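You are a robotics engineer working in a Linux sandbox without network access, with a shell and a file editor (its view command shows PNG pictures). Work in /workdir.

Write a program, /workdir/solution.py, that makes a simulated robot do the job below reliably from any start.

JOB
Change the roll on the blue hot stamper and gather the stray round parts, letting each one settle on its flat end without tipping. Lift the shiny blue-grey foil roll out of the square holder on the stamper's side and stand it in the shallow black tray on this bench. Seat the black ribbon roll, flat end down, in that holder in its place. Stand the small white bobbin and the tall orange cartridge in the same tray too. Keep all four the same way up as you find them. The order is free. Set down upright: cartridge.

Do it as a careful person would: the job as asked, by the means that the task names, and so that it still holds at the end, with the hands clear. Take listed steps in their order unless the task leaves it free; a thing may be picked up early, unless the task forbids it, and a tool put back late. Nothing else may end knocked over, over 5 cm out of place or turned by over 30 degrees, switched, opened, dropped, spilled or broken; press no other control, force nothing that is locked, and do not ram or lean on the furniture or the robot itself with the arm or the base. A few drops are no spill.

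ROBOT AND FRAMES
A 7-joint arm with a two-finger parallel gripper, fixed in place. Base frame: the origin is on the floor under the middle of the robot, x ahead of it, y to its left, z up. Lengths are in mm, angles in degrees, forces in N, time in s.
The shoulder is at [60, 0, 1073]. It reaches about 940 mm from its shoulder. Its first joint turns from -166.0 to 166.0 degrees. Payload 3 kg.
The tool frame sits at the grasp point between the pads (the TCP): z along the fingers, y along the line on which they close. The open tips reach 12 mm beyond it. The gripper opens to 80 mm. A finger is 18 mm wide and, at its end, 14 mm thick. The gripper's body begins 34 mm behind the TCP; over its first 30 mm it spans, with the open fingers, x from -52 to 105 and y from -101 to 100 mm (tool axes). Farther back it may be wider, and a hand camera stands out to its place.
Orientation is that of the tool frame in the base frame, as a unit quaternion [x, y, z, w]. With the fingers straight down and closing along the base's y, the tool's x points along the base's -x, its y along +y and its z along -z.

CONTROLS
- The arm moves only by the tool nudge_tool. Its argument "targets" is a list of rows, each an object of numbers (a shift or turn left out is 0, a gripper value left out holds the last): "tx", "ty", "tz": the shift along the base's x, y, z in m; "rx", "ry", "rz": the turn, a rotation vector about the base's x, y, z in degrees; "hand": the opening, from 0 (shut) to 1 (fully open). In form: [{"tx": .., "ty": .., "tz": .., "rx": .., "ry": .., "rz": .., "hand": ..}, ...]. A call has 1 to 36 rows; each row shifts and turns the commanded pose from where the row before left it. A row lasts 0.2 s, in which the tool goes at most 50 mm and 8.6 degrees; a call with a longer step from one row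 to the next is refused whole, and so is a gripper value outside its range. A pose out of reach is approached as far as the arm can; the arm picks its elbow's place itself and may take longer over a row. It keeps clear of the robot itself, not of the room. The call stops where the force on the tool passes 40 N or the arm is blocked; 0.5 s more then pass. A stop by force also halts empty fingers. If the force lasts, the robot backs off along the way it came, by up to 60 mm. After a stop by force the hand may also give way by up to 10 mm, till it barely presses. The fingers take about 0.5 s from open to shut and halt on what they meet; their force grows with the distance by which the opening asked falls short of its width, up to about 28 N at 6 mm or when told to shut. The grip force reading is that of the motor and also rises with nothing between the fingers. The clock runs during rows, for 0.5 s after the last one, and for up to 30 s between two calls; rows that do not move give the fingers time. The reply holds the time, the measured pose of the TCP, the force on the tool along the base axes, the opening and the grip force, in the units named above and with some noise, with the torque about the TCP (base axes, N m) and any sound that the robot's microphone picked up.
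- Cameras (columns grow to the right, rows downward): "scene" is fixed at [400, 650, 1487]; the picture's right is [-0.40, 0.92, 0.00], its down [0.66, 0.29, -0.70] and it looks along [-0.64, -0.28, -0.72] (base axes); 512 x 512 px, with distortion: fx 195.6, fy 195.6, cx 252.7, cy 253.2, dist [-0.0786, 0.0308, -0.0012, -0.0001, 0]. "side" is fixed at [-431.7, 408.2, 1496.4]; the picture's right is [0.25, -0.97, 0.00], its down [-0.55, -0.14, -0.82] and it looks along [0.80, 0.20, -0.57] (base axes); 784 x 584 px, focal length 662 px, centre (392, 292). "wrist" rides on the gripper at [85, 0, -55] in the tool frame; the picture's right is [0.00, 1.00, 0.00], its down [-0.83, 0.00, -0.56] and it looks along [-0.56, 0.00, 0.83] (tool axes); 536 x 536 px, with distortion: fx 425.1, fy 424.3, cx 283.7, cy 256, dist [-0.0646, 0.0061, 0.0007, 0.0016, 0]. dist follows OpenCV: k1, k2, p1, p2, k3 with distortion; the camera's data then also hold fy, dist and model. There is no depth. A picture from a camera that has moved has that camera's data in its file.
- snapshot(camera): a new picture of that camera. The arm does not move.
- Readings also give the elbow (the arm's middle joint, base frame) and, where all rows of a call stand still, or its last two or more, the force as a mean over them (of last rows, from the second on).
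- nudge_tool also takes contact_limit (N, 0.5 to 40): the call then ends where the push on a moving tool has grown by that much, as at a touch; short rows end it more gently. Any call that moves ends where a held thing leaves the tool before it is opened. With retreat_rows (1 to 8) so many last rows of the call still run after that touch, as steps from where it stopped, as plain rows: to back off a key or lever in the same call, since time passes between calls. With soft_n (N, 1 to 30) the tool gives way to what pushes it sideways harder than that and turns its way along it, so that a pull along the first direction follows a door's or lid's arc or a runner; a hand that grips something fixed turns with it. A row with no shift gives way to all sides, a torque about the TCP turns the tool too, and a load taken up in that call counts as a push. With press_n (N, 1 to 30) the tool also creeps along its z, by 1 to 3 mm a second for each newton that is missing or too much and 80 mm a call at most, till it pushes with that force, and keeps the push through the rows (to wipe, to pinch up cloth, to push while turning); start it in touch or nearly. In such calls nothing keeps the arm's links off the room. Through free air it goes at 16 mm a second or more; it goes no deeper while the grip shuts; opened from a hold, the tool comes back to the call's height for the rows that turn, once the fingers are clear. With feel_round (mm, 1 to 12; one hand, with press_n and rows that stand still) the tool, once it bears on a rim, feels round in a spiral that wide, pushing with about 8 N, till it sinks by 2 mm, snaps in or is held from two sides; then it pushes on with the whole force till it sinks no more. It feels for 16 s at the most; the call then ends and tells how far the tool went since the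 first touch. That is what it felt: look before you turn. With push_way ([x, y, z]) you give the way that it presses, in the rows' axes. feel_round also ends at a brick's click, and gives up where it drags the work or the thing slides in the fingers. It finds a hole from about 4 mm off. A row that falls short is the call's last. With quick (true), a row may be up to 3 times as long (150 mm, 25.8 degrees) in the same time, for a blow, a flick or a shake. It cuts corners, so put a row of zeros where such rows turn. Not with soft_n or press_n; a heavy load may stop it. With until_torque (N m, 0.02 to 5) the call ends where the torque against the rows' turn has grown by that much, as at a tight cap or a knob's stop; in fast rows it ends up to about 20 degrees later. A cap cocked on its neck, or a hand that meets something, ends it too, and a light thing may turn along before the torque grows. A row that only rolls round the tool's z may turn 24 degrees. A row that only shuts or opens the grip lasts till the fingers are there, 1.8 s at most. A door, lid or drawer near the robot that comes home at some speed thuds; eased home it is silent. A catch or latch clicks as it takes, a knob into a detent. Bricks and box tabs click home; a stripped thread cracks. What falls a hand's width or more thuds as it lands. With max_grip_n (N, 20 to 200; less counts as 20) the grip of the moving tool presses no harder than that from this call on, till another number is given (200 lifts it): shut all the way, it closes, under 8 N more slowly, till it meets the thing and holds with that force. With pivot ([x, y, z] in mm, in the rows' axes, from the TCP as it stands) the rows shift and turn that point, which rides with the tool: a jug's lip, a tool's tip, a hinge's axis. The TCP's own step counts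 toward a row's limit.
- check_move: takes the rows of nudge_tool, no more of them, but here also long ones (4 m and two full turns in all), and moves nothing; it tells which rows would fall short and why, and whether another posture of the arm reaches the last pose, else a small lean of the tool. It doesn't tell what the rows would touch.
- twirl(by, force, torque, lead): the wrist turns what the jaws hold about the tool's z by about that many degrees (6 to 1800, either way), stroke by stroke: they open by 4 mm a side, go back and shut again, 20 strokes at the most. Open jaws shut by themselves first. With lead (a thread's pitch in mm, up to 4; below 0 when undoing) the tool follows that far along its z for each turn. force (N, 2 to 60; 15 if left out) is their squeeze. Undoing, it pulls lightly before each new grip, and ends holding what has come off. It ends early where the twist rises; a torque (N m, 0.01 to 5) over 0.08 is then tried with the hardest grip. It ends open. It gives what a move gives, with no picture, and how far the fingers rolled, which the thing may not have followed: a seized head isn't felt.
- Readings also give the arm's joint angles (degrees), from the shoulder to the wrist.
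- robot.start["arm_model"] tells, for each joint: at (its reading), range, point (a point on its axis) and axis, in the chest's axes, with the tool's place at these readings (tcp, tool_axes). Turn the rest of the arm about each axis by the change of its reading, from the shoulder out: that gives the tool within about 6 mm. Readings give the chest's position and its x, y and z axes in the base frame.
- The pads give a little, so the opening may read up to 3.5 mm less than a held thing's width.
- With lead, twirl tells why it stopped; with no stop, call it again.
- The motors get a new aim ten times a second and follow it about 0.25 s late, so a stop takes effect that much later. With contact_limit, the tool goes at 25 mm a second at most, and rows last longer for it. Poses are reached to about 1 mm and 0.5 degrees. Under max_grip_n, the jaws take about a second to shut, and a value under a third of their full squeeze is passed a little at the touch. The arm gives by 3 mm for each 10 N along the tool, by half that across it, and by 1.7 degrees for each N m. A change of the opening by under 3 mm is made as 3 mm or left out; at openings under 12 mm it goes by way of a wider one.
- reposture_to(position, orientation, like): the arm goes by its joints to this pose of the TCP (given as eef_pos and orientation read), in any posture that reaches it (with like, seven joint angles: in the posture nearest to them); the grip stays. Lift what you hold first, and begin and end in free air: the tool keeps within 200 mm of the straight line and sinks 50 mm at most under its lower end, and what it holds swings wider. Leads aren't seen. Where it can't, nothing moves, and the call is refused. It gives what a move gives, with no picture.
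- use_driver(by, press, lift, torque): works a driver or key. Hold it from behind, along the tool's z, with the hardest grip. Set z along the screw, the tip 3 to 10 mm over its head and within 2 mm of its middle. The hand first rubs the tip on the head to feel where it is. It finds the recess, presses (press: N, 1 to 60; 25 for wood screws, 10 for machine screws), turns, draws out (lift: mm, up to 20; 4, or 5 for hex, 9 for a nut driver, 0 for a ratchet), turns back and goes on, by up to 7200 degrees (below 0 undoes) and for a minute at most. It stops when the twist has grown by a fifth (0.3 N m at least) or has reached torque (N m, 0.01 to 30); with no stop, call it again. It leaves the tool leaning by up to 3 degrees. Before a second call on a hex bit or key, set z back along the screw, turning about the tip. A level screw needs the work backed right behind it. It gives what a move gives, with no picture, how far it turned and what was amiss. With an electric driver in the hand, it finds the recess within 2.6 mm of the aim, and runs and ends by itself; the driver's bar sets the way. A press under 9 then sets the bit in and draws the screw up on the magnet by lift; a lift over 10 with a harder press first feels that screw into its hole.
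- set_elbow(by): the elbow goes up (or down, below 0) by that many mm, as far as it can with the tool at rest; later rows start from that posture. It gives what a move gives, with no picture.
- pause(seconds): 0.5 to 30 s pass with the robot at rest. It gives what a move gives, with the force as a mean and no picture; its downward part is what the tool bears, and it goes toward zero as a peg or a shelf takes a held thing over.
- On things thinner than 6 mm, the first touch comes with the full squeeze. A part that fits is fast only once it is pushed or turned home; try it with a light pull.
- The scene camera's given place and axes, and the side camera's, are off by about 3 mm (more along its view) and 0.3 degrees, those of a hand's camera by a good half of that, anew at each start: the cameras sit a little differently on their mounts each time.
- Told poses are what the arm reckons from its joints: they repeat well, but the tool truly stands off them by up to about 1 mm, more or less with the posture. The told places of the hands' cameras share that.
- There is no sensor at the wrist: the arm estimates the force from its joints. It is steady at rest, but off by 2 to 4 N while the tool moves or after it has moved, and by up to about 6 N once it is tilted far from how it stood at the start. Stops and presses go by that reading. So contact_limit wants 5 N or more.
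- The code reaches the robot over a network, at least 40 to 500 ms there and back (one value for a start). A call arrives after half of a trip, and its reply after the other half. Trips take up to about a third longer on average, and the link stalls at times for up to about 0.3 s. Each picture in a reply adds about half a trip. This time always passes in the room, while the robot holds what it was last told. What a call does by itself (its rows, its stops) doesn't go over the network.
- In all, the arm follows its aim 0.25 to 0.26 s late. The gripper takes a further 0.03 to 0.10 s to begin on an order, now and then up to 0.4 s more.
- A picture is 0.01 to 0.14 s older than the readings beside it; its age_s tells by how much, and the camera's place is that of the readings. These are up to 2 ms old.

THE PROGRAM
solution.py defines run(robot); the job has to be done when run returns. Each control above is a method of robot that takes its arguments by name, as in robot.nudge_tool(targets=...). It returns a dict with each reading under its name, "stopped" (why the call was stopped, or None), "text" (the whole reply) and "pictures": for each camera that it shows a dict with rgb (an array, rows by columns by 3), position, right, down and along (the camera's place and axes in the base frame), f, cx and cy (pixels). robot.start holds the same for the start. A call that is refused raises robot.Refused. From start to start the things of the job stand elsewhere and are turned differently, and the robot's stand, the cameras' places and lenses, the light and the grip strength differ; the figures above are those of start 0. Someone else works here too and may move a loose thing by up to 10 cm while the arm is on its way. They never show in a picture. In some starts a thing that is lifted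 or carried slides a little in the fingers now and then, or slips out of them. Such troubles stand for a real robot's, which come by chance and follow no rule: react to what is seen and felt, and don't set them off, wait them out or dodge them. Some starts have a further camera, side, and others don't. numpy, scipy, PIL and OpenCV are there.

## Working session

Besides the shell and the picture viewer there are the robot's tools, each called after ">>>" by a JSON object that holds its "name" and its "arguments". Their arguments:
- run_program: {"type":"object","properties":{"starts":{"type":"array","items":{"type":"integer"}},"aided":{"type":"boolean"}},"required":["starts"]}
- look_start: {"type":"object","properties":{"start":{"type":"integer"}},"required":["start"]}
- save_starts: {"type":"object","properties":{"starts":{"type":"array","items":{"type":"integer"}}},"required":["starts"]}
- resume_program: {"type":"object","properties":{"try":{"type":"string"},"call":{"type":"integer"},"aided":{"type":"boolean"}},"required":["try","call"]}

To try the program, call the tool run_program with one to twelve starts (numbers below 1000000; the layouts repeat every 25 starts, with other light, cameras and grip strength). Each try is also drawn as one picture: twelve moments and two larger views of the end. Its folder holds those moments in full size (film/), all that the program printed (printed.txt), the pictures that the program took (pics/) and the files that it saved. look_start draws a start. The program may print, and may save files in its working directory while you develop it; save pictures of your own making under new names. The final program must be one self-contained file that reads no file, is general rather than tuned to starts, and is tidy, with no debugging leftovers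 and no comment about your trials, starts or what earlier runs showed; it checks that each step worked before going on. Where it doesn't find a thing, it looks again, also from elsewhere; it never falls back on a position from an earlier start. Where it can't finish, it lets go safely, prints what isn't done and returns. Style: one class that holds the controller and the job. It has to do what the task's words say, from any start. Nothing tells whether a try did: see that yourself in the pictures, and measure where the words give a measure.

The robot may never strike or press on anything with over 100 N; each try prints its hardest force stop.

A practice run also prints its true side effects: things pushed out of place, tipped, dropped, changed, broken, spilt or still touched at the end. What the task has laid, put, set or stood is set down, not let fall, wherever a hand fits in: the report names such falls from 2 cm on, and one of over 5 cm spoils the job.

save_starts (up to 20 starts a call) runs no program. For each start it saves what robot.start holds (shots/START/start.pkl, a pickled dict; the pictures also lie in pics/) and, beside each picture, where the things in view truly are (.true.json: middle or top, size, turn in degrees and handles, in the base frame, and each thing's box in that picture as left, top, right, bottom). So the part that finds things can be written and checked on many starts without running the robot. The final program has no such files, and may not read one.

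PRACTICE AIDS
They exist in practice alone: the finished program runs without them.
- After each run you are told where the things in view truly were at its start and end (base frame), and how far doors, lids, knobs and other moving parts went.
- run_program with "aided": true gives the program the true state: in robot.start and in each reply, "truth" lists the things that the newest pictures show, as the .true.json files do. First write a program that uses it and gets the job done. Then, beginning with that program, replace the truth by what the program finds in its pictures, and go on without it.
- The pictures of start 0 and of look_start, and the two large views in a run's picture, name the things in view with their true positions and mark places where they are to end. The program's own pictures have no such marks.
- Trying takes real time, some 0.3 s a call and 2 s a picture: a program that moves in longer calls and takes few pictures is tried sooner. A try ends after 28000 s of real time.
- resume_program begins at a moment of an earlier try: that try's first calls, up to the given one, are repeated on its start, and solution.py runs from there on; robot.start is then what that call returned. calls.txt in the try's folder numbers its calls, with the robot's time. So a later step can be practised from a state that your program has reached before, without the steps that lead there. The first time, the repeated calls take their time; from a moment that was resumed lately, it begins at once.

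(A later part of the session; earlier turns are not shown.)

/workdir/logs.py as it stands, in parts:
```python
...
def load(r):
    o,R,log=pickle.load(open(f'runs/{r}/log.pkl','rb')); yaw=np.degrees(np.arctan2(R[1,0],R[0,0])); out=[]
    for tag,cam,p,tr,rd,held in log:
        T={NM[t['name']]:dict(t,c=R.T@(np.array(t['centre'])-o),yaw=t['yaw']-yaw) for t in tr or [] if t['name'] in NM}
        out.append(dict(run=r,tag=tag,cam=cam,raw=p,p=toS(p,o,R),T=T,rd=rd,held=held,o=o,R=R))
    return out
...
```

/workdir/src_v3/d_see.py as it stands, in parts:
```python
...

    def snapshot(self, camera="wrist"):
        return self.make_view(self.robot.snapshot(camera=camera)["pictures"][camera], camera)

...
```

>>> {"name": "run_program", "arguments": {"starts": [66,67,68,69,70,71,72,73,74,75]}}

```text
start 66: the program ran to its end; ended at 410 s after 190 calls; force stops 0; side effects: none; picture: runs/027_start66/film.png
truly, at the start (base frame, mm): foil roll middle [120.0, 590.0, 983.0], turned 0.0 degrees; tray middle [259.0, 544.0, 754.0], turned -82.0 degrees; ribbon roll middle [602.0, 315.0, 763.0], turned 27.0 degrees; hot stamper foil holder top [120.0, 590.0, 963.0], turned 0.0 degrees; bobbin middle [428.0, 679.0, 759.0], turned -172.0 degrees; glue cartridge middle [442.0, 397.0, 796.0], turned 155.0 degrees; hot staker power switch middle [565.0, 498.0, 1183.0], turned to 0.0 degrees (shut 0.0, open 90.0); hot staker heat dial middle [641.0, 497.0, 1183.0], turned to -0.0 degrees (shut 0.0, open 240.0)
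truly, at the end (base frame, mm): foil roll middle [215.0, 569.0, 767.0], turned 33.0 degrees; tray middle [259.0, 544.0, 754.0], turned -83.0 degrees; ribbon roll middle [121.0, 589.0, 983.0], turned 96.0 degrees; hot stamper foil holder top [120.0, 590.0, 963.0], turned 0.0 degrees; bobbin middle [284.0, 509.0, 763.0], turned -69.0 degrees; glue cartridge middle [305.0, 593.0, 800.0], turned 154.0 degrees; hot stamper heat dial middle [31.0, 427.0, 1183.0], turned to 0.0 degrees (shut 0.0, open 240.0); hot stamper hot head middle [-4.0, 539.0, 1032.0], slid to -0.0 (shut 0.0, open 76.0); hot stamper power switch middle [-45.0, 428.0, 1183.0], turned to 0.0 degrees (shut 0.0, open 90.0); set up instruction sleeve middle [155.0, 866.0, 1327.0], turned to 0.0 degrees (shut -20.0, open 50.0); hot staker power switch middle [565.0, 498.0, 1183.0], turned to 0.0 degrees (shut 0.0, open 90.0); hot stamper right start button middle [90.0, 345.0, 813.0], slid to -0.0 (shut 0.0, open 5.0); hot stamping instruction sleeve middle [-165.0, 540.0, 1438.0], turned to 0.0 degrees (shut -12.0, open 50.0)
truly, parts that move: hot staker power switch turns from 0 (shut) to 90 (open) degrees: 0 at the start, 0 to 0 on the way, 0 at the end; hot staker heat dial turns from 0 (shut) to 240 (open) degrees: -0 at the start, -0 to -0 on the way, -0 at the end; hot staker left start button slides from 0 (shut) to 5 (open) mm: -0 at the start, -0 to -0 on the way, -0 at the end; hot staker hot head slides from 0 (shut) to 74 (open) mm: -0 at the start, -0 to -0 on the way, -0 at the end; hot staker right start button slides from 0 (shut) to 5 (open) mm: -0 at the start, -0 to -0 on the way, -0 at the end; hot stamper heat dial turns from 0 (shut) to 240 (open) degrees: 0 at the start, 0 to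 0 on the way, 0 at the end; hot stamper hot head slides from 0 (shut) to 76 (open) mm: -0 at the start, -0 to -0 on the way, -0 at the end; hot stamper power switch turns from 0 (shut) to 90 (open) degrees: 0 at the start, 0 to 0 on the way, 0 at the end
Setback: the bobbin slipped out of the fingers.
Setback: the bobbin slipped out of the fingers.
Setback: the way to the foil roll is too tight.
Setback: the cartridge slipped out of the fingers.
Not sure: the bobbin stands in the tray, but it fell on the way and its ends look alike, so it may be the other way up.

start 67: the program ran to its end; ended at 298 s after 144 calls; force stops 0; side effects: none; picture: runs/027_start67/film.png
truly, at the start (base frame, mm): foil roll middle [219.0, 757.0, 983.0], turned -45.0 degrees; tray middle [178.0, 498.0, 754.0], turned 44.0 degrees; ribbon roll middle [365.0, 218.0, 763.0], turned -107.0 degrees; hot stamper foil holder top [219.0, 757.0, 963.0], turned -45.0 degrees; bobbin middle [351.0, 542.0, 759.0], turned -22.0 degrees; glue cartridge middle [429.0, 554.0, 796.0], turned -26.0 degrees; hot staker power switch middle [469.0, 377.0, 1183.0], turned to 0.0 degrees (shut 0.0, open 90.0); hot stamper hot head middle [96.0, 808.0, 1032.0], slid to -0.0 (shut 0.0, open 76.0); hot staker heat dial middle [522.0, 323.0, 1183.0], turned to -0.0 degrees (shut 0.0, open 240.0); hot staker hot head middle [577.0, 426.0, 1034.0], slid to -0.0 (shut 0.0, open 74.0)
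truly, at the end (base frame, mm): foil roll middle [128.0, 507.0, 767.0], turned -23.0 degrees; tray middle [178.0, 498.0, 754.0], turned 44.0 degrees; ribbon roll middle [218.0, 755.0, 983.0], turned -97.0 degrees; hot stamper foil holder top [219.0, 757.0, 963.0], turned -45.0 degrees; bobbin middle [218.0, 513.0, 763.0], turned 49.0 degrees; glue cartridge middle [186.0, 434.0, 800.0], turned -27.0 degrees; hot stamper hot head middle [96.0, 808.0, 1032.0], slid to -0.0 (shut 0.0, open 76.0); set up instruction sleeve middle [439.0, 927.0, 1327.0], turned to 0.0 degrees (shut -20.0, open 50.0); hot stamper right start button middle [25.0, 605.0, 813.0], slid to -0.0 (shut 0.0, open 5.0); hot staker power switch middle [469.0, 377.0, 1183.0], turned to 0.0 degrees (shut 0.0, open 90.0)
truly, parts that move: hot staker power switch turns from 0 (shut) to 90 (open) degrees: 0 at the start, 0 to 0 on the way, 0 at the end; hot stamper hot head slides from 0 (shut) to 76 (open) mm: -0 at the start, -0 to -0 on the way, -0 at the end; hot staker heat dial turns from 0 (shut) to 240 (open) degrees: -0 at the start, -0 to -0 on the way, -0 at the end; hot staker hot head slides from 0 (shut) to 74 (open) mm: -0 at the start, -0 to -0 on the way, -0 at the end; hot staker left start button slides from 0 (shut) to 5 (open) mm: -0 at the start, -0 to -0 on the way, -0 at the end; hot stamper right start button slides from 0 (shut) to 5 (open) mm: -0 at the start, -0 to -0 on the way, -0 at the end; set up instruction sleeve turns from -20 (shut) to 50 (open) degrees: 0 at the start, 0 to 0 on the way, 0 at the end; hot staker right start button slides from 0 (shut) to 5 (open) mm: -0 at the start, -0 to -0 on the way, -0 at the end
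Setback: the foil roll slipped out of the fingers.
Setback: the foil roll has moved.
Not sure: the foil roll stands in the tray, but it fell on the way and its ends look alike, so it may be the other way up.

start 68: the program ran to its end; ended at 384 s after 167 calls; force stops 0; side effects: none; picture: runs/027_start68/film.png
truly, at the start (base frame, mm): foil roll middle [78.0, 827.0, 983.0], turned -45.0 degrees; tray middle [100.0, 517.0, 754.0], turned 62.0 degrees; ribbon roll middle [208.0, 335.0, 763.0], turned 14.0 degrees; hot stamper foil holder top [78.0, 827.0, 963.0], turned -45.0 degrees; bobbin middle [132.0, 753.0, 759.0], turned -135.0 degrees; glue cartridge middle [214.0, 865.0, 796.0], turned -5.0 degrees; hot stamper heat dial middle [-100.0, 775.0, 1183.0], turned to 0.0 degrees (shut 0.0, open 240.0); hot stamper power switch middle [-153.0, 830.0, 1183.0], turned to 0.0 degrees (shut 0.0, open 90.0); hot stamper hot head middle [-46.0, 879.0, 1032.0], slid to -0.0 (shut 0.0, open 76.0); hot stamper right start button middle [-117.0, 675.0, 813.0], slid to -0.0 (shut 0.0, open 5.0)
truly, at the end (base frame, mm): foil roll middle [80.0, 564.0, 767.0], turned 45.0 degrees; tray middle [100.0, 517.0, 754.0], turned 62.0 degrees; ribbon roll middle [79.0, 827.0, 983.0], turned 99.0 degrees; hot stamper foil holder top [78.0, 827.0, 963.0], turned -45.0 degrees; bobbin middle [102.0, 475.0, 763.0], turned -155.0 degrees; glue cartridge middle [164.0, 533.0, 800.0], turned -9.0 degrees; hot stamper heat dial middle [-100.0, 775.0, 1183.0], turned to 0.0 degrees (shut 0.0, open 240.0); hot stamper hot head middle [-46.0, 879.0, 1032.0], slid to -0.0 (shut 0.0, open 76.0); hot stamper power switch middle [-153.0, 830.0, 1183.0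], turned to 0.0 degrees (shut 0.0, open 90.0); set up instruction sleeve middle [298.0, 998.0, 1327.0], turned to 0.0 degrees (shut -20.0, open 50.0); hot stamping instruction sleeve middle [-159.0, 994.0, 1438.0], turned to 0.0 degrees (shut -12.0, open 50.0); hot stamper right start button middle [-117.0, 675.0, 813.0], slid to -0.0 (shut 0.0, open 5.0); hot staker power switch middle [328.0, 448.0, 1183.0], turned to 0.0 degrees (shut 0.0, open 90.0)
truly, parts that move: hot stamper heat dial turns from 0 (shut) to 240 (open) degrees: 0 at the start, 0 to 0 on the way, 0 at the end; hot stamper power switch turns from 0 (shut) to 90 (open) degrees: 0 at the start, 0 to 0 on the way, 0 at the end; hot stamper hot head slides from 0 (shut) to 76 (open) mm: -0 at the start, -0 to -0 on the way, -0 at the end; hot stamper right start button slides from 0 (shut) to 5 (open) mm: -0 at the start, -0 to -0 on the way, -0 at the end; hot staker power switch turns from 0 (shut) to 90 (open) degrees: 0 at the start, 0 to 0 on the way, 0 at the end; hot staker heat dial turns from 0 (shut) to 240 (open) degrees: -0 at the start, -0 to -0 on the way, -0 at the end; hot staker hot head slides from 0 (shut) to 74 (open) mm: -0 at the start, -0 to -0 on the way, -0 at the end; set up instruction sleeve turns from -20 (shut) to 50 (open) degrees: 0 at the start, 0 to 0 on the way, 0 at the end
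Setback: the bobbin slipped out of the fingers.
Setback: the cartridge slipped out of the fingers.
Not sure: the bobbin stands in the tray, but it fell on the way and its ends look alike, so it may be the other way up.

start 69: the program ran to its end; ended at 290 s after 126 calls; force stops 0; side effects: none; picture: runs/027_start69/film.png
truly, at the start (base frame, mm): foil roll middle [640.0, 530.0, 983.0], turned -90.0 degrees; tray middle [562.0, 425.0, 754.0], turned 19.0 degrees; ribbon roll middle [342.0, 49.0, 763.0], turned 5.0 degrees; hot stamper foil holder top [640.0, 530.0, 963.0], turned -90.0 degrees; bobbin middle [351.0, 366.0, 759.0], turned -54.0 degrees; glue cartridge middle [675.0, 219.0, 796.0], turned 158.0 degrees; hot stamper heat dial middle [477.0, 619.0, 1183.0], turned to 0.0 degrees (shut 0.0, open 240.0); hot stamper power switch middle [478.0, 695.0, 1183.0], turned to 0.0 degrees (shut 0.0, open 90.0)
truly, at the end (base frame, mm): foil roll middle [518.0, 454.0, 767.0], turned -90.0 degrees; tray middle [562.0, 425.0, 754.0], turned 19.0 degrees; ribbon roll middle [641.0, 531.0, 983.0], turned 135.0 degrees; hot stamper foil holder top [640.0, 530.0, 963.0], turned -90.0 degrees; bobbin middle [533.0, 396.0, 763.0], turned -53.0 degrees; glue cartridge middle [617.0, 392.0, 800.0], turned -111.0 degrees; hot stamper heat dial middle [477.0, 619.0, 1183.0], turned to 0.0 degrees (shut 0.0, open 240.0); hot stamper hot head middle [589.0, 654.0, 1032.0], slid to -0.0 (shut 0.0, open 76.0); hot stamper power switch middle [478.0, 695.0, 1183.0], turned to 0.0 degrees (shut 0.0, open 90.0); set up instruction sleeve middle [916.0, 495.0, 1327.0], turned to 0.0 degrees (shut -20.0, open 50.0); hot stamping instruction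 sleeve middle [590.0, 815.0, 1438.0], turned to 0.0 degrees (shut -12.0, open 50.0); hot stamper right start button middle [395.0, 560.0, 813.0], slid to -0.0 (shut 0.0, open 5.0); hot staker power switch middle [548.0, 85.0, 1183.0], turned to 0.0 degrees (shut 0.0, open 90.0)
truly, parts that move: hot stamper heat dial turns from 0 (shut) to 240 (open) degrees: 0 at the start, 0 to 0 on the way, 0 at the end; hot stamper power switch turns from 0 (shut) to 90 (open) degrees: 0 at the start, 0 to 0 on the way, 0 at the end; hot staker power switch turns from 0 (shut) to 90 (open) degrees: 0 at the start, 0 to 0 on the way, 0 at the end; hot stamper hot head slides from 0 (shut) to 76 (open) mm: -0 at the start, -0 to -0 on the way, -0 at the end; hot staker heat dial turns from 0 (shut) to 240 (open) degrees: -0 at the start, -0 to -0 on the way, -0 at the end; hot staker hot head slides from 0 (shut) to 74 (open) mm: -0 at the start, -0 to -0 on the way, -0 at the end; set up instruction sleeve turns from -20 (shut) to 50 (open) degrees: 0 at the start, 0 to 0 on the way, 0 at the end; hot stamper right start button slides from 0 (shut) to 5 (open) mm: -0 at the start, -0 to -0 on the way, -0 at the end
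Done: the ribbon roll is in the holder and the other three stand in the tray.

start 70: the program ran to its end; ended at 413 s after 158 calls; force stops 0; side effects: none; picture: runs/027_start70/film.png
truly, at the start (base frame, mm): foil roll middle [790.0, 280.0, 983.0], turned -90.0 degrees; tray middle [683.0, 84.0, 754.0], turned -89.0 degrees; ribbon roll middle [533.0, -235.0, 763.0], turned 149.0 degrees; hot stamper foil holder top [790.0, 280.0, 963.0], turned -90.0 degrees; bobbin middle [727.0, -59.0, 759.0], turned 62.0 degrees; glue cartridge middle [931.0, 73.0, 796.0], turned -83.0 degrees; hot stamper heat dial middle [627.0, 369.0, 1183.0], turned to 0.0 degrees (shut 0.0, open 240.0); hot stamper power switch middle [628.0, 445.0, 1183.0], turned to 0.0 degrees (shut 0.0, open 90.0); hot stamper hot head middle [739.0, 404.0, 1032.0], slid to -0.0 (shut 0.0, open 76.0); hot stamper right start button middle [545.0, 310.0, 813.0], slid to -0.0 (shut 0.0, open 5.0); hot staker power switch middle [698.0, -165.0, 1183.0], turned to 0.0 degrees (shut 0.0, open 90.0)
truly, at the end (base frame, mm): foil roll middle [724.0, 115.0, 767.0], turned -110.0 degrees; tray middle [683.0, 84.0, 754.0], turned -89.0 degrees; ribbon roll middle [790.0, 279.0, 983.0], turned -170.0 degrees; hot stamper foil holder top [790.0, 280.0, 963.0], turned -90.0 degrees; bobbin middle [636.0, 83.0, 763.0], turned 152.0 degrees; glue cartridge middle [735.0, 46.0, 800.0], turned -93.0 degrees; hot stamper heat dial middle [627.0, 369.0, 1183.0], turned to 0.0 degrees (shut 0.0, open 240.0); hot stamper hot head middle [739.0, 404.0, 1032.0], slid to -0.0 (shut 0.0, open 76.0); hot stamper power switch middle [628.0, 445.0, 1183.0], turned to 0.0 degrees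 (shut 0.0, open 90.0); set up instruction sleeve middle [1066.0, 245.0, 1327.0], turned to 0.0 degrees (shut -20.0, open 50.0); hot staker power switch middle [698.0, -165.0, 1183.0], turned to 0.0 degrees (shut 0.0, open 90.0); hot stamping instruction sleeve middle [740.0, 565.0, 1438.0], turned to 0.0 degrees (shut -12.0, open 50.0); hot stamper right start button middle [545.0, 310.0, 813.0], slid to -0.0 (shut 0.0, open 5.0)
truly, parts that move: hot stamper heat dial turns from 0 (shut) to 240 (open) degrees: 0 at the start, 0 to 0 on the way, 0 at the end; hot stamper power switch turns from 0 (shut) to 90 (open) degrees: 0 at the start, 0 to 0 on the way, 0 at the end; hot stamper hot head slides from 0 (shut) to 76 (open) mm: -0 at the start, -0 to -0 on the way, -0 at the end; hot stamper right start button slides from 0 (shut) to 5 (open) mm: -0 at the start, -0 to -0 on the way, -0 at the end; hot staker power switch turns from 0 (shut) to 90 (open) degrees: 0 at the start, 0 to 0 on the way, 0 at the end; hot staker heat dial turns from 0 (shut) to 240 (open) degrees: -0 at the start, -0 to -0 on the way, -0 at the end; hot staker hot head slides from 0 (shut) to 74 (open) mm: -0 at the start, -0 to -0 on the way, -0 at the end; hot staker left start button slides from 0 (shut) to 5 (open) mm: -0 at the start, -0 to -0 on the way, -0 at the end
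Setback: the bobbin has moved.
Setback: the ribbon roll has moved.
Setback: the ribbon roll has moved.
Done: the ribbon roll is in the holder and the other three stand in the tray.

start 71: the program ran to its end; ended at 316 s after 156 calls; force stops 0; side effects: none; picture: runs/027_start71/film.png
truly, at the start (base frame, mm): foil roll middle [740.0, 430.0, 983.0], turned -90.0 degrees; tray middle [523.0, 314.0, 754.0], turned 81.0 degrees; ribbon roll middle [653.0, 147.0, 763.0], turned 126.0 degrees; hot stamper foil holder top [740.0, 430.0, 963.0], turned -90.0 degrees; bobbin middle [472.0, 15.0, 759.0], turned -122.0 degrees; glue cartridge middle [576.0, 104.0, 796.0], turned 15.0 degrees; hot stamper heat dial middle [577.0, 519.0, 1183.0], turned to 0.0 degrees (shut 0.0, open 240.0); hot stamper power switch middle [578.0, 595.0, 1183.0], turned to 0.0 degrees (shut 0.0, open 90.0)
truly, at the end (base frame, mm): foil roll middle [562.0, 276.0, 767.0], turned -94.0 degrees; tray middle [523.0, 314.0, 754.0], turned 81.0 degrees; ribbon roll middle [740.0, 430.0, 983.0], turned -46.0 degrees; hot stamper foil holder top [740.0, 430.0, 963.0], turned -90.0 degrees; bobbin middle [496.0, 276.0, 763.0], turned -171.0 degrees; glue cartridge middle [480.0, 359.0, 800.0], turned -36.0 degrees; hot stamper heat dial middle [577.0, 519.0, 1183.0], turned to 0.0 degrees (shut 0.0, open 240.0); hot stamper hot head middle [689.0, 554.0, 1032.0], slid to -0.0 (shut 0.0, open 76.0); hot stamper power switch middle [578.0, 595.0, 1183.0], turned to 0.0 degrees (shut 0.0, open 90.0); set up instruction sleeve middle [1016.0, 395.0, 1327.0], turned to 0.0 degrees (shut -20.0, open 50.0); hot staker power switch middle [648.0, -15.0, 1183.0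], turned to 0.0 degrees (shut 0.0, open 90.0); hot stamping instruction sleeve middle [690.0, 715.0, 1438.0], turned to 0.0 degrees (shut -12.0, open 50.0); hot stamper right start button middle [495.0, 460.0, 813.0], slid to -0.0 (shut 0.0, open 5.0)
truly, parts that move: hot stamper heat dial turns from 0 (shut) to 240 (open) degrees: 0 at the start, 0 to 0 on the way, 0 at the end; hot stamper power switch turns from 0 (shut) to 90 (open) degrees: 0 at the start, 0 to 0 on the way, 0 at the end; hot staker power switch turns from 0 (shut) to 90 (open) degrees: 0 at the start, 0 to 0 on the way, 0 at the end; hot stamper hot head slides from 0 (shut) to 76 (open) mm: -0 at the start, -0 to -0 on the way, -0 at the end; hot stamper right start button slides from 0 (shut) to 5 (open) mm: -0 at the start, -0 to -0 on the way, -0 at the end; hot staker heat dial turns from 0 (shut) to 240 (open) degrees: -0 at the start, -0 to -0 on the way, -0 at the end; hot staker left start button slides from 0 (shut) to 5 (open) mm: -0 at the start, -0 to -0 on the way, -0 at the end; hot staker hot head slides from 0 (shut) to 74 (open) mm: -0 at the start, -0 to -0 on the way, -0 at the end
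Setback: the foil roll slipped out of the fingers.
Setback: the ribbon roll slipped out of the fingers.
Not sure: the foil roll stands in the tray, but it fell on the way and its ends look alike, so it may be the other way up.
Not sure: the ribbon roll stands in the holder, but it fell on the way and its ends look alike, so it may be the other way up.

start 72: the program ran to its end; ended at 293 s after 121 calls; force stops 0; side effects: none; picture: runs/027_start72/film.png
truly, at the start (base frame, mm): foil roll middle [290.0, 757.0, 983.0], turned -45.0 degrees; tray middle [231.0, 542.0, 754.0], turned -141.0 degrees; ribbon roll middle [390.0, 402.0, 763.0], turned -97.0 degrees; hot stamper foil holder top [290.0, 757.0, 963.0], turned -45.0 degrees; bobbin middle [397.0, 231.0, 759.0], turned -173.0 degrees; glue cartridge middle [443.0, 740.0, 796.0], turned 48.0 degrees; hot stamper heat dial middle [112.0, 704.0, 1183.0], turned to 0.0 degrees (shut 0.0, open 240.0); hot stamper power switch middle [59.0, 759.0, 1183.0], turned to 0.0 degrees (shut 0.0, open 90.0)
truly, at the end (base frame, mm): foil roll middle [283.0, 530.0, 767.0], turned 15.0 degrees; tray middle [231.0, 542.0, 754.0], turned -141.0 degrees; ribbon roll middle [291.0, 757.0, 983.0], turned 62.0 degrees; hot stamper foil holder top [290.0, 757.0, 963.0], turned -45.0 degrees; bobbin middle [214.0, 503.0, 763.0], turned -172.0 degrees; glue cartridge middle [232.0, 607.0, 800.0], turned 48.0 degrees; hot stamper heat dial middle [112.0, 704.0, 1183.0], turned to 0.0 degrees (shut 0.0, open 240.0); hot stamper hot head middle [166.0, 808.0, 1032.0], slid to -0.0 (shut 0.0, open 76.0); hot stamper power switch middle [59.0, 759.0, 1183.0], turned to 0.0 degrees (shut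 0.0, open 90.0); set up instruction sleeve middle [510.0, 927.0, 1327.0], turned to 0.0 degrees (shut -20.0, open 50.0); hot staker power switch middle [540.0, 377.0, 1183.0], turned to 0.0 degrees (shut 0.0, open 90.0); hot stamping instruction sleeve middle [53.0, 923.0, 1438.0], turned to 0.0 degrees (shut -12.0, open 50.0); hot stamper right start button middle [96.0, 605.0, 813.0], slid to -0.0 (shut 0.0, open 5.0)
truly, parts that move: hot stamper heat dial turns from 0 (shut) to 240 (open) degrees: 0 at the start, 0 to 0 on the way, 0 at the end; hot stamper power switch turns from 0 (shut) to 90 (open) degrees: 0 at the start, 0 to 0 on the way, 0 at the end; hot staker power switch turns from 0 (shut) to 90 (open) degrees: 0 at the start, 0 to 0 on the way, 0 at the end; hot stamper hot head slides from 0 (shut) to 76 (open) mm: -0 at the start, -0 to -0 on the way, -0 at the end; hot staker heat dial turns from 0 (shut) to 240 (open) degrees: -0 at the start, -0 to -0 on the way, -0 at the end; hot staker hot head slides from 0 (shut) to 74 (open) mm: -0 at the start, -0 to -0 on the way, -0 at the end; hot staker left start button slides from 0 (shut) to 5 (open) mm: -0 at the start, -0 to -0 on the way, -0 at the end; hot stamper right start button slides from 0 (shut) to 5 (open) mm: -0 at the start, -0 to -0 on the way, -0 at the end
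Done: the ribbon roll is in the holder and the other three stand in the tray.

start 73: the program ran to its end; ended at 418 s after 202 calls; force stops 0; side effects: none; picture: runs/027_start73/film.png
truly, at the start (base frame, mm): foil roll middle [590.0, 580.0, 983.0], turned -90.0 degrees; tray middle [359.0, 409.0, 754.0], turned -102.0 degrees; ribbon roll middle [346.0, 109.0, 763.0], turned 112.0 degrees; hot stamper foil holder top [590.0, 580.0, 963.0], turned -90.0 degrees; bobbin middle [421.0, 267.0, 759.0], turned -126.0 degrees; glue cartridge middle [622.0, 335.0, 796.0], turned -26.0 degrees; hot staker power switch middle [498.0, 135.0, 1183.0], turned to 0.0 degrees (shut 0.0, open 90.0); hot staker heat dial middle [497.0, 59.0, 1183.0], turned to -0.0 degrees (shut 0.0, open 240.0); hot staker hot head middle [610.0, 93.0, 1034.0], slid to -0.0 (shut 0.0, open 74.0); hot staker left start button middle [415.0, 190.0, 813.0], slid to -0.0 (shut 0.0, open 5.0); hot staker right start button middle [415.0, 0.0, 813.0], slid to -0.0 (shut 0.0, open 5.0); daily check instruction sleeve middle [866.0, 145.0, 1327.0], turned to 0.0 degrees (shut -2.0, open 50.0)
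truly, at the end (base frame, mm): foil roll middle [369.0, 372.0, 767.0], turned -70.0 degrees; tray middle [359.0, 409.0, 754.0], turned -102.0 degrees; ribbon roll middle [591.0, 580.0, 983.0], turned -167.0 degrees; hot stamper foil holder top [590.0, 580.0, 963.0], turned -90.0 degrees; bobbin middle [312.0, 418.0, 763.0], turned -64.0 degrees; glue cartridge middle [418.0, 439.0, 800.0], turned -27.0 degrees; hot stamper heat dial middle [427.0, 669.0, 1183.0], turned to 0.0 degrees (shut 0.0, open 240.0); hot stamper hot head middle [539.0, 704.0, 1032.0], slid to -0.0 (shut 0.0, open 76.0); hot stamper power switch middle [428.0, 745.0, 1183.0], turned to 0.0 degrees (shut 0.0, open 90.0); set up instruction sleeve middle [866.0, 545.0, 1327.0], turned to 0.0 degrees (shut -20.0, open 50.0); hot staker power switch middle [498.0, 135.0, 1183.0], turned to 0.0 degrees (shut 0.0, open 90.0); hot stamper right start button middle [345.0, 610.0, 813.0], slid to -0.0 (shut 0.0, open 5.0)
truly, parts that move: hot staker power switch turns from 0 (shut) to 90 (open) degrees: 0 at the start, 0 to 0 on the way, 0 at the end; hot staker heat dial turns from 0 (shut) to 240 (open) degrees: -0 at the start, -0 to -0 on the way, -0 at the end; hot staker hot head slides from 0 (shut) to 74 (open) mm: -0 at the start, -0 to -0 on the way, -0 at the end; hot staker left start button slides from 0 (shut) to 5 (open) mm: -0 at the start, -0 to -0 on the way, -0 at the end; hot staker right start button slides from 0 (shut) to 5 (open) mm: -0 at the start, -0 to -0 on the way, -0 at the end; daily check instruction sleeve turns from -2 (shut) to 50 (open) degrees: 0 at the start, 0 to 0 on the way, 0 at the end; hot stamper heat dial turns from 0 (shut) to 240 (open) degrees: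 0 at the start, 0 to 0 on the way, 0 at the end; hot stamper power switch turns from 0 (shut) to 90 (open) degrees: 0 at the start, 0 to 0 on the way, 0 at the end
Setback: the bobbin is not where it was.
Setback: the bobbin slipped out of the fingers.
Setback: the bobbin slipped out of the fingers.
Not sure: the bobbin stands in the tray, but it fell on the way and its ends look alike, so it may be the other way up.

start 74: the program ran to its end; ended at 271 s after 121 calls; force stops 0; side effects: none; picture: runs/027_start74/film.png
truly, at the start (base frame, mm): foil roll middle [590.0, 580.0, 983.0], turned -90.0 degrees; tray middle [345.0, 461.0, 754.0], turned 71.0 degrees; ribbon roll middle [344.0, 19.0, 763.0], turned -92.0 degrees; hot stamper foil holder top [590.0, 580.0, 963.0], turned -90.0 degrees; bobbin middle [551.0, 433.0, 759.0], turned -90.0 degrees; glue cartridge middle [669.0, 450.0, 796.0], turned -99.0 degrees; hot staker power switch middle [498.0, 135.0, 1183.0], turned to 0.0 degrees (shut 0.0, open 90.0); hot staker hot head middle [610.0, 93.0, 1034.0], slid to -0.0 (shut 0.0, open 74.0); hot staker left start button middle [415.0, 190.0, 813.0], slid to -0.0 (shut 0.0, open 5.0); hot staker right start button middle [415.0, 0.0, 813.0], slid to -0.0 (shut 0.0, open 5.0)
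truly, at the end (base frame, mm): foil roll middle [370.0, 484.0, 767.0], turned -100.0 degrees; tray middle [345.0, 461.0, 754.0], turned 71.0 degrees; ribbon roll middle [589.0, 581.0, 983.0], turned -62.0 degrees; hot stamper foil holder top [590.0, 580.0, 963.0], turned -90.0 degrees; bobbin middle [351.0, 417.0, 763.0], turned -80.0 degrees; glue cartridge middle [285.0, 439.0, 800.0], turned -110.0 degrees; hot stamper heat dial middle [427.0, 669.0, 1183.0], turned to 0.0 degrees (shut 0.0, open 240.0); hot stamper hot head middle [539.0, 704.0, 1032.0], slid to -0.0 (shut 0.0, open 76.0); hot stamper power switch middle [428.0, 745.0, 1183.0], turned to 0.0 degrees (shut 0.0, open 90.0); set up instruction sleeve middle [866.0, 545.0, 1327.0], turned to 0.0 degrees (shut -20.0, open 50.0); hot stamper right start button middle [345.0, 610.0, 813.0], slid to -0.0 (shut 0.0, open 5.0); hot stamping instruction sleeve middle [540.0, 865.0, 1438.0], turned to 0.0 degrees (shut -12.0, open 50.0)
truly, parts that move: hot staker power switch turns from 0 (shut) to 90 (open) degrees: 0 at the start, 0 to 0 on the way, 0 at the end; hot staker hot head slides from 0 (shut) to 74 (open) mm: -0 at the start, -0 to -0 on the way, -0 at the end; hot staker left start button slides from 0 (shut) to 5 (open) mm: -0 at the start, -0 to -0 on the way, -0 at the end; hot staker right start button slides from 0 (shut) to 5 (open) mm: -0 at the start, -0 to -0 on the way, -0 at the end; hot stamper heat dial turns from 0 (shut) to 240 (open) degrees: 0 at the start, 0 to 0 on the way, 0 at the end; hot stamper hot head slides from 0 (shut) to 76 (open) mm: -0 at the start, -0 to -0 on the way, -0 at the end; hot stamper power switch turns from 0 (shut) to 90 (open) degrees: 0 at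 the start, 0 to 0 on the way, 0 at the end; hot stamper right start button slides from 0 (shut) to 5 (open) mm: -0 at the start, -0 to -0 on the way, -0 at the end
Done: the ribbon roll is in the holder and the other three stand in the tray.

start 75: the program ran to its end; ended at 357 s after 178 calls; force stops 0; side effects: stamper foil tipped; picture: runs/027_start75/film.png
truly, at the start (base frame, mm): foil roll middle [219.0, 827.0, 983.0], turned -45.0 degrees; tray middle [174.0, 593.0, 754.0], turned -95.0 degrees; ribbon roll middle [414.0, 303.0, 763.0], turned -157.0 degrees; hot stamper foil holder top [219.0, 827.0, 963.0], turned -45.0 degrees; bobbin middle [311.0, 325.0, 759.0], turned -163.0 degrees; glue cartridge middle [389.0, 799.0, 796.0], turned -80.0 degrees; hot staker power switch middle [469.0, 448.0, 1183.0], turned to 0.0 degrees (shut 0.0, open 90.0); hot staker heat dial middle [522.0, 393.0, 1183.0], turned to -0.0 degrees (shut 0.0, open 240.0); hot staker hot head middle [577.0, 497.0, 1034.0], slid to -0.0 (shut 0.0, open 74.0); hot stamper heat dial middle [41.0, 775.0, 1183.0], turned to 0.0 degrees (shut 0.0, open 240.0)
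truly, at the end (base frame, mm): foil roll middle [219.0, 622.0, 767.0], turned 98.0 degrees; tray middle [175.0, 593.0, 754.0], turned -95.0 degrees; ribbon roll middle [220.0, 827.0, 983.0], turned -113.0 degrees; hot stamper foil holder top [219.0, 827.0, 963.0], turned -45.0 degrees; bobbin middle [193.0, 553.0, 763.0], turned -132.0 degrees; glue cartridge middle [128.0, 638.0, 800.0], turned -81.0 degrees; hot stamper heat dial middle [41.0, 775.0, 1183.0], turned to 0.0 degrees (shut 0.0, open 240.0); hot stamper hot head middle [96.0, 879.0, 1032.0], slid to -0.0 (shut 0.0, open 76.0); set up instruction sleeve middle [439.0, 998.0, 1327.0], turned to 0.0 degrees (shut -20.0, open 50.0); hot staker power switch middle [469.0, 448.0, 1183.0], turned to 0.0 degrees (shut 0.0, open 90.0); hot stamper right start button middle [25.0, 675.0, 813.0], slid to -0.0 (shut 0.0, open 5.0); hot stamping instruction sleeve middle [-18.0, 993.0, 1438.0], turned to 0.0 degrees (shut -12.0, open 50.0)
truly, parts that move: hot staker power switch turns from 0 (shut) to 90 (open) degrees: 0 at the start, 0 to 0 on the way, 0 at the end; hot staker heat dial turns from 0 (shut) to 240 (open) degrees: -0 at the start, -0 to -0 on the way, -0 at the end; hot staker hot head slides from 0 (shut) to 74 (open) mm: -0 at the start, -0 to -0 on the way, -0 at the end; hot stamper heat dial turns from 0 (shut) to 240 (open) degrees: 0 at the start, 0 to 0 on the way, 0 at the end; hot staker left start button slides from 0 (shut) to 5 (open) mm: -0 at the start, -0 to -0 on the way, -0 at the end; hot stamper hot head slides from 0 (shut) to 76 (open) mm: -0 at the start, -0 to -0 on the way, -0 at the end; set up instruction sleeve turns from -20 (shut) to 50 (open) degrees: 0 at the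 start, 0 to 0 on the way, 0 at the end; hot stamper right start button slides from 0 (shut) to 5 (open) mm: -0 at the start, -0 to -0 on the way, -0 at the end
Setback: the bobbin slipped out of the fingers.
Setback: the foil roll slipped out of the fingers.
Setback: the cartridge slid in the fingers and was put back.
Not sure: the bobbin stands in the tray, but it fell on the way and its ends look alike, so it may be the other way up.
Not sure: the foil roll stands in the tray, but it fell on the way and its ends look alike, so it may be the other way up.
```

```bash
cd /workdir; ls runs/027_start75 runs/027_start75/pics | head -100 | tr '\n' ' '; cat fromfinal.py; grep -n "snapshot" runs/027_start75/calls.txt | tr '\n' ';' | sed 's/ snapshot//g'
```

```text
runs/027_start75: calls.txt film film.png pics printed.txt solution.py  runs/027_start75/pics: 000_scene.json 000_scene.png 000_side.json 000_side.png 000_wrist.json 000_wrist.png 004_wrist.json 004_wrist.png 007_wrist.json 007_wrist.png 012_wrist.json 012_wrist.png 014_wrist.json 014_wrist.png 016_wrist.json 016_wrist.png 019_wrist.json 019_wrist.png 022_wrist.json 022_wrist.png 028_wrist.json 028_wrist.png 032_wrist.json 032_wrist.png 036_wrist.json 036_wrist.png 040_wrist.json 040_wrist.png 043_wrist.json 043_wrist.png 045_wrist.json 045_wrist.png 047_wrist.json 047_wrist.png 051_wrist.json 051_wrist.png 054_wrist.json 054_wrist.png 056_wrist.json 056_wrist.png 058_wrist.json 058_wrist.png 061_wrist.json 061_wrist.png 066_wrist.json 066_wrist.png 070_wrist.json 070_wrist.png 074_wrist.json 074_wrist.png 076_wrist.json 076_wrist.png 078_wrist.json 078_wrist.png 080_wrist.json 080_wrist.png 084_wrist.json 084_wrist.png 086_wrist.json 086_wrist.png 091_wrist.json 091_wrist.png 095_wrist.json 095_wrist.png 097_wrist.json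 097_wrist.png 100_wrist.json 100_wrist.png 102_wrist.json 102_wrist.png 105_wrist.json 105_wrist.png 108_wrist.json 108_wrist.png 110_wrist.json 110_wrist.png 112_wrist.json 112_wrist.png 114_wrist.json 114_wrist.png 119_wrist.json 119_wrist.png 124_wrist.json 124_wrist.png 129_wrist.json 129_wrist.png 131_wrist.json 131_wrist.png 133_wrist.json 133_wrist.png 135_wrist.json """views of a run made with the final build, from its pics folder"""
import json,cv2,pickle,types,numpy as np
from solution import *
def ctl(holder,yaw):
    s0=pickle.load(open('shots/0/start.pkl','rb'))
    c=RollChanger(types.SimpleNamespace(start=s0,Refused=KeyError)); c.cell_origin=np.array([*holder,0.]); c.cell_axes=turn_z(yaw); return c
def view(c,run,n,width):
    p=json.load(open(f'runs/{run}/pics/{n:03d}_wrist.json')); p['rgb']=cv2.imread(f'runs/{run}/pics/{n:03d}_wrist.png')[...,::-1].copy()
    A=np.array([p['right'],p['down'],p['along']]).T; T=A@np.linalg.inv(CAMERA_AXES)
    c.reading=dict(c.reading,eef_pos=np.array(p['position'])-T@CAMERA_PLACE,orientation=Rotation.from_matrix(T).as_quat(),grip_width=width)
    return c.make_view(p,'wrist')
3:3 7.3 s;5:5 10.5 s;8:8 26.3 s;10:10 29.1 s;12:12 31.1 s;14:14 32.7 s;17:17 36.9 s;21:21 49.2 s;24:24 55.6 s;27:27 65.9 s;30:30 74.2 s;32:32 77.0 s;34:34 79.0 s;36:36 80.6 s;39:39 84.4 s;41:41 91.7 s;43:43 93.7 s;45:45 96.2 s;47:47 98.4 s;51:51 109.2 s;54:54 117.7 s;57:57 126.0 s;59:59 128.8 s;61:61 130.9 s;63:63 132.5 s;66:66 137.0 s;68:68 141.5 s;72:72 150.6 s;75:75 160.0 s;77:77 162.8 s;79:79 164.8 s;81:81 166.4 s;84:84 170.7 s;86:86 175.4 s;88:88 177.7 s;90:90 180.3 s;92:92 182.7 s;96:96 193.4 s;100:100 200.9 s;104:104 212.6 s;106:106 215.4 s;108:108 217.3 s;110:110 218.9 s;113:113 223.0 s;115:115 229.0 s;117:117 236.4 s;119:119 242.0 s;121:121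 244.3 s;125:125 255.2 s;128:128 261.7 s;131:131 269.6 s;133:133 272.5 s;135:135 274.5 s;137:137 276.1 s;140:140 280.9 s;146:146 292.9 s;149:149 301.7 s;151:151 304.5 s;153:153 306.8 s;155:155 308.3 s;158:158 312.4 s;160:160 317.6 s;162:162 321.9 s;164:164 325.0 s;166:166 327.4 s;170:170 337.9 s;173:173 345.1 s;175:175 347.1 s;178:178 356.9 s;
```

View /workdir/runs/027_start75/film.png

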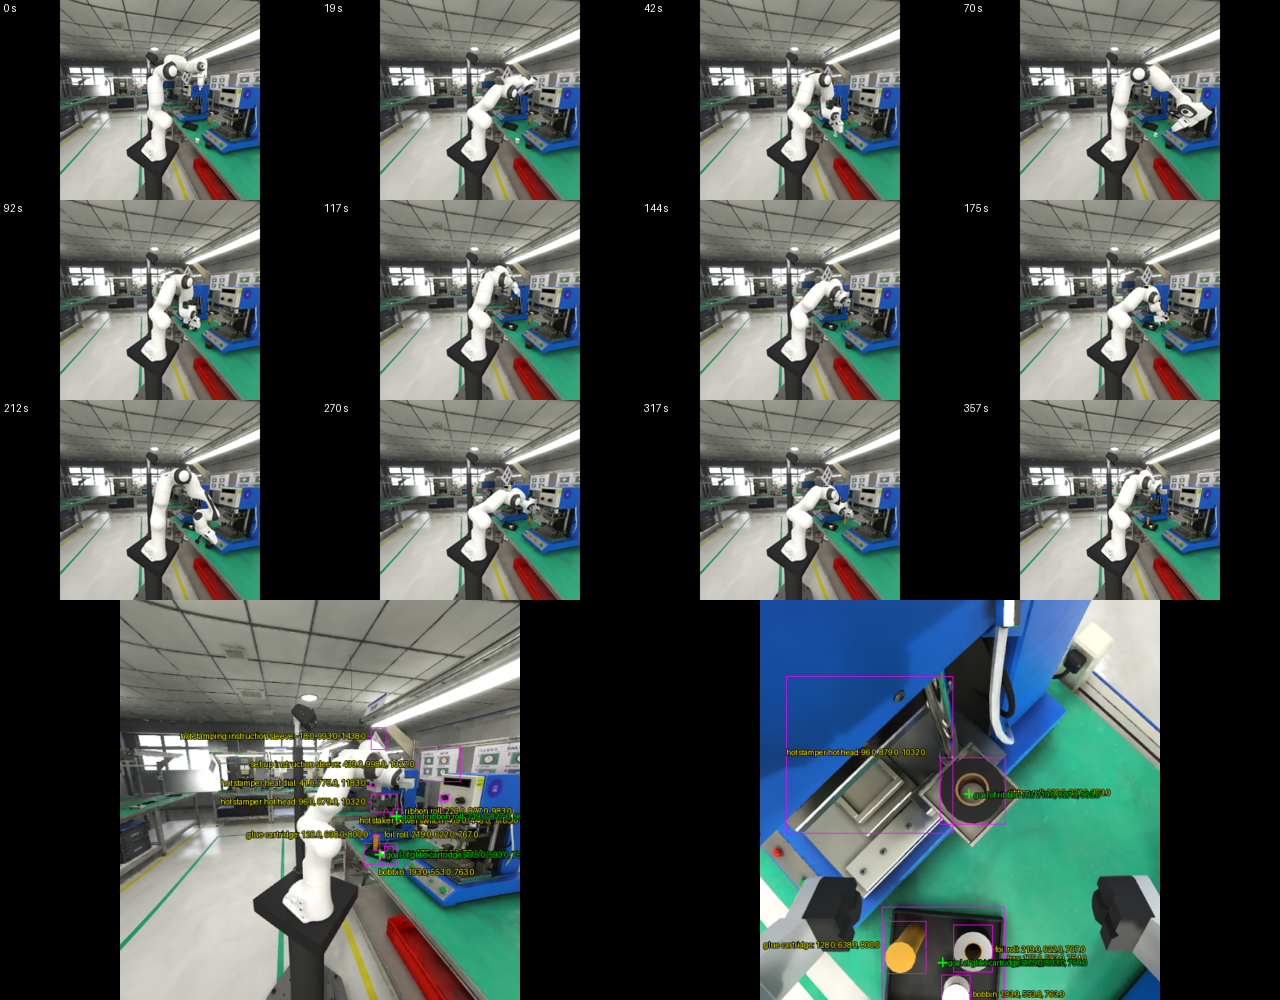

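```bash
cd /workdir; python3 - <<'E'
import cv2,numpy as np
ims=[]
for n in (74,76,78,80,84,86,91,95,97,100,102,105):
    im=cv2.imread(f'runs/027_start75/pics/{n:03d}_wrist.png'); im=cv2.resize(im,(480,480)); cv2.putText(im,str(n),(5,25),0,0.8,(0,0,255),2); ims.append(im)
cv2.imwrite('/tmp/m.png',np.vstack([np.hstack(ims[i:i+4]) for i in (0,4,8)]))
E
```

```text
(no output)
```

View /tmp/m.png

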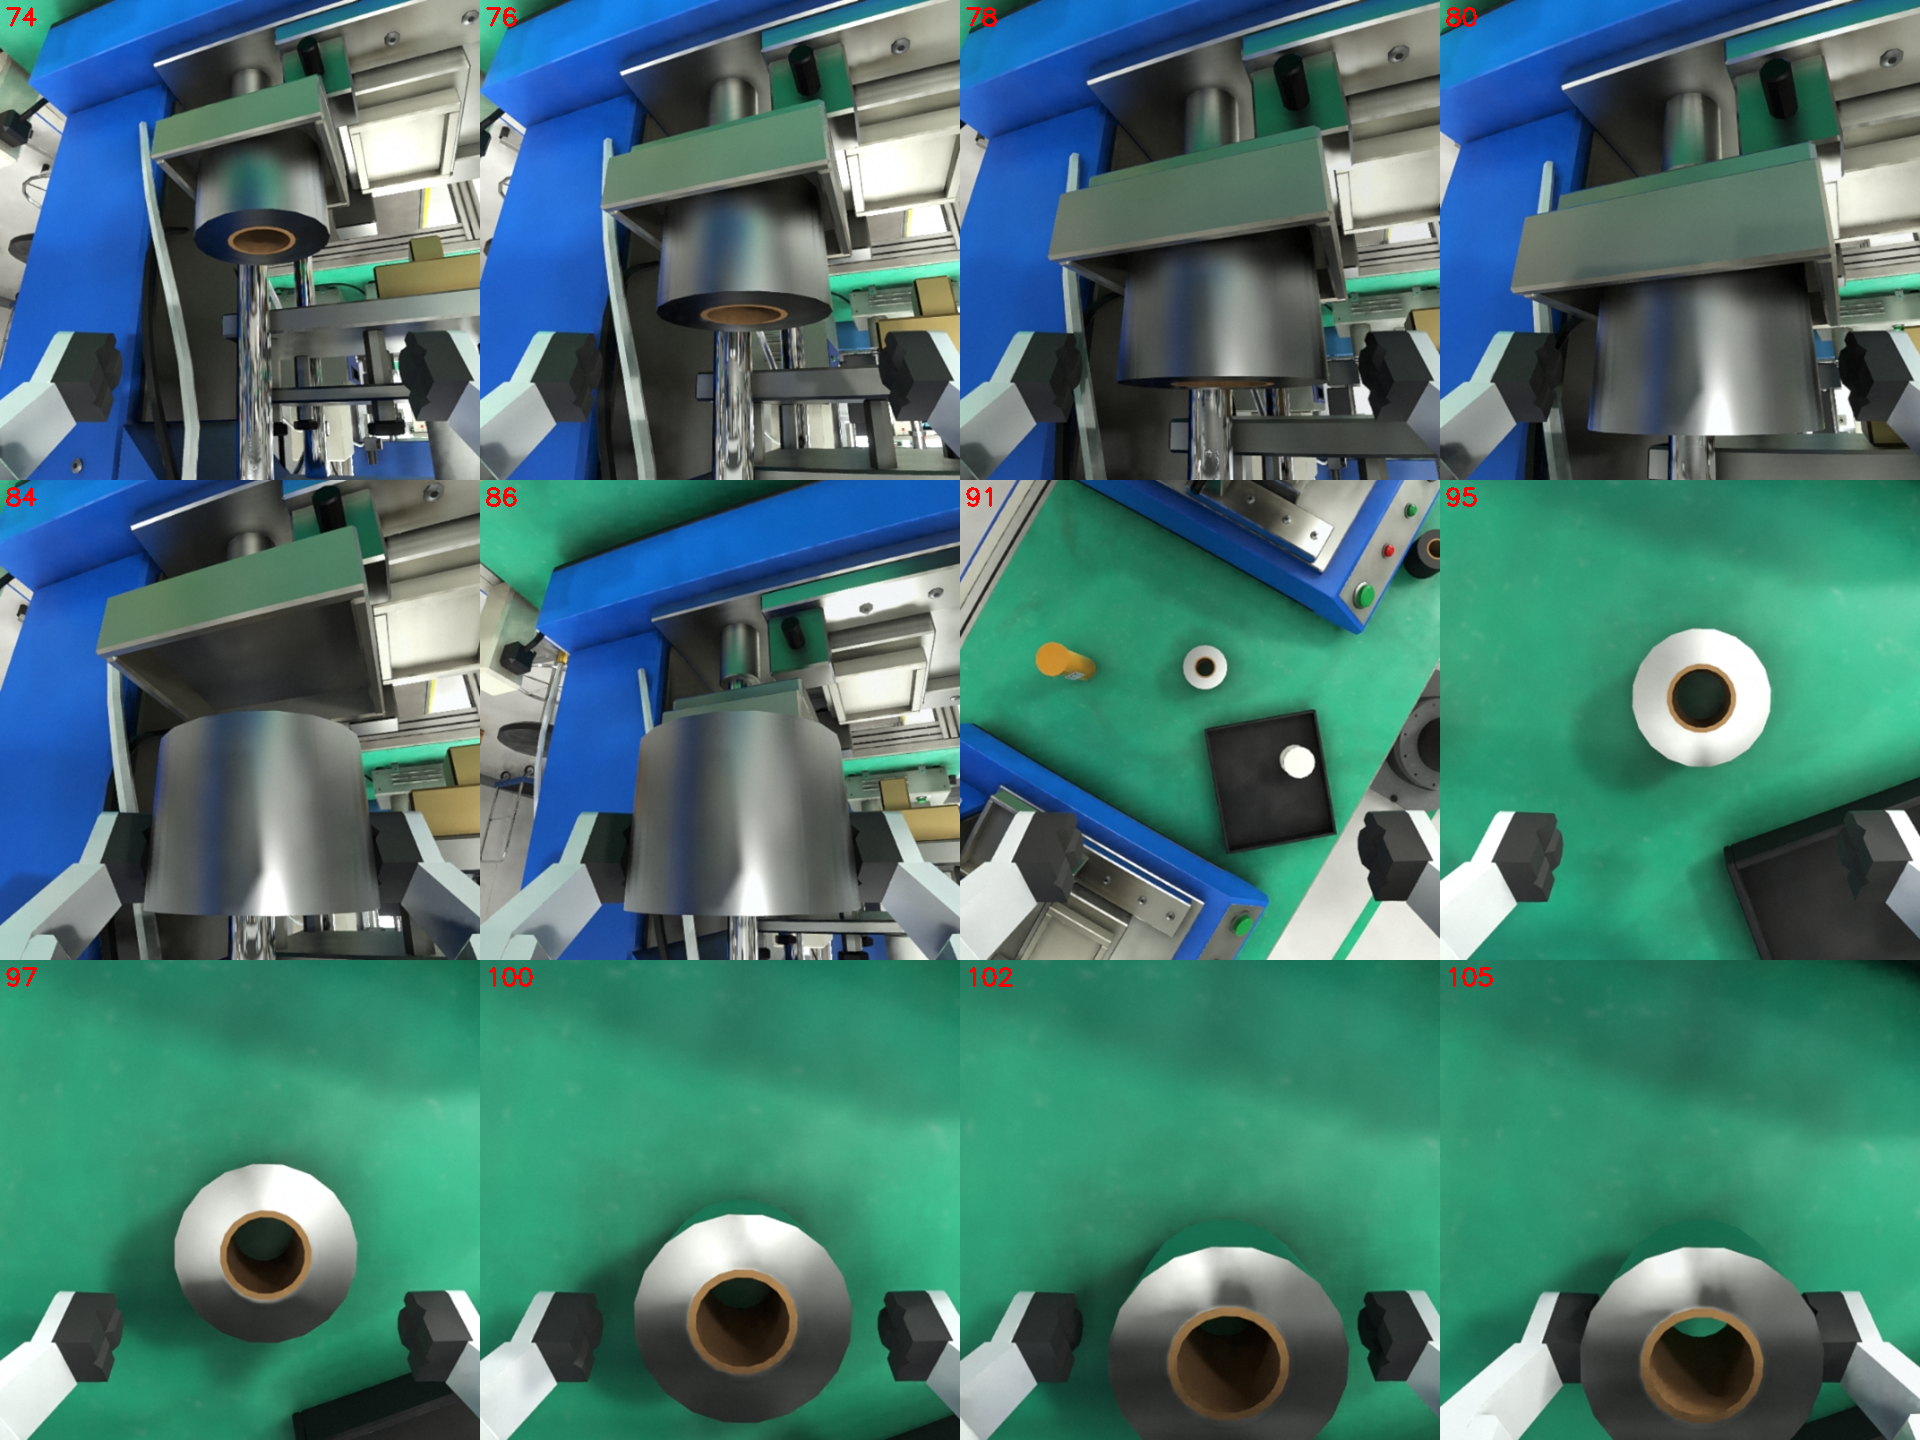

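```bash
cd /workdir; python3 - <<'E'
import cv2,numpy as np,glob,json
# list wrist pictures in which a card core is large and seen from above
for r in ('027_start67','027_start71','017_start47','027_start75','027_start72','027_start74'):
    out=[]
    for f in sorted(glob.glob(f'runs/{r}/pics/*_wrist.png')):
        p=json.load(open(f[:-3]+'json'))
        if p['along'][2]>-0.85 or p['position'][2]>930: continue
        im=cv2.imread(f); h=cv2.cvtColor(im,cv2.COLOR_BGR2HSV)
        m=((abs(h[...,0].astype(int)-14)<8)&(h[...,1]>70)&(h[...,1]<200)&(h[...,2]>40)).sum()
        if 3000<m<16000: out.append((f[-13:-10],int(m),round(p['position'][2])))
    print(r,out)
E
```

```text
027_start67 [('082', 3993, 890), ('084', 5500, 869), ('086', 3921, 858), ('089', 4170, 890), ('092', 7529, 895), ('094', 8074, 903), ('096', 8868, 895), ('099', 8570, 880)]
027_start71 [('104', 13508, 904), ('106', 14404, 887)]
017_start47 [('154', 4192, 894), ('156', 5311, 881), ('158', 7441, 874), ('162', 7465, 906), ('259', 4969, 871), ('262', 6216, 847), ('264', 6860, 834), ('267', 6797, 867), ('269', 8360, 872), ('273', 9508, 870), ('275', 8842, 857), ('280', 3877, 918)]
027_start75 [('097', 3645, 894), ('100', 6080, 873), ('102', 6998, 863), ('105', 7765, 895), ('108', 8050, 903), ('110', 8243, 911), ('112', 7767, 898), ('114', 7955, 884)]
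027_start72 [('084', 4491, 887), ('086', 6113, 878), ('088', 7278, 873), ('092', 8241, 892), ('096', 9180, 924)]
027_start74 []
```

```bash
cd /workdir; python3 - <<'E'
import cv2,numpy as np
ims=[]
for r,n in (('027_start75',100),('027_start75',110),('017_start47',264),('027_start67',84),('027_start67',94),('027_start71',104)):
    im=cv2.imread(f'runs/{r}/pics/{n:03d}_wrist.png'); h=cv2.cvtColor(im,cv2.COLOR_BGR2HSV)
    m=((abs(h[...,0].astype(int)-14)<8)&(h[...,1]>70)&(h[...,2]>30)).astype('u1')
    k,l,st,ce=cv2.connectedComponentsWithStats(m); i=1+st[1:,4].argmax(); x,y=ce[i]
    M=np.array([[2.2,0,320-2.2*x],[0,2.2,320-2.2*y]]); w=cv2.warpAffine(im,M,(640,640),flags=cv2.INTER_CUBIC).astype('f4')+8
    g=w.mean(2); hp=cv2.GaussianBlur(g,(0,0),1.5)/cv2.GaussianBlur(g,(0,0),10)
    o=np.clip(w/w.mean(2,keepdims=True)*(120*hp**5)[...,None],0,255).astype('u1'); cv2.putText(o,f'{r} {n}',(5,25),0,0.8,(0,0,255),2); ims.append(o)
cv2.imwrite('/tmp/m.png',np.vstack([np.hstack(ims[:3]),np.hstack(ims[3:])]))
E
```

```text
(no output)
```

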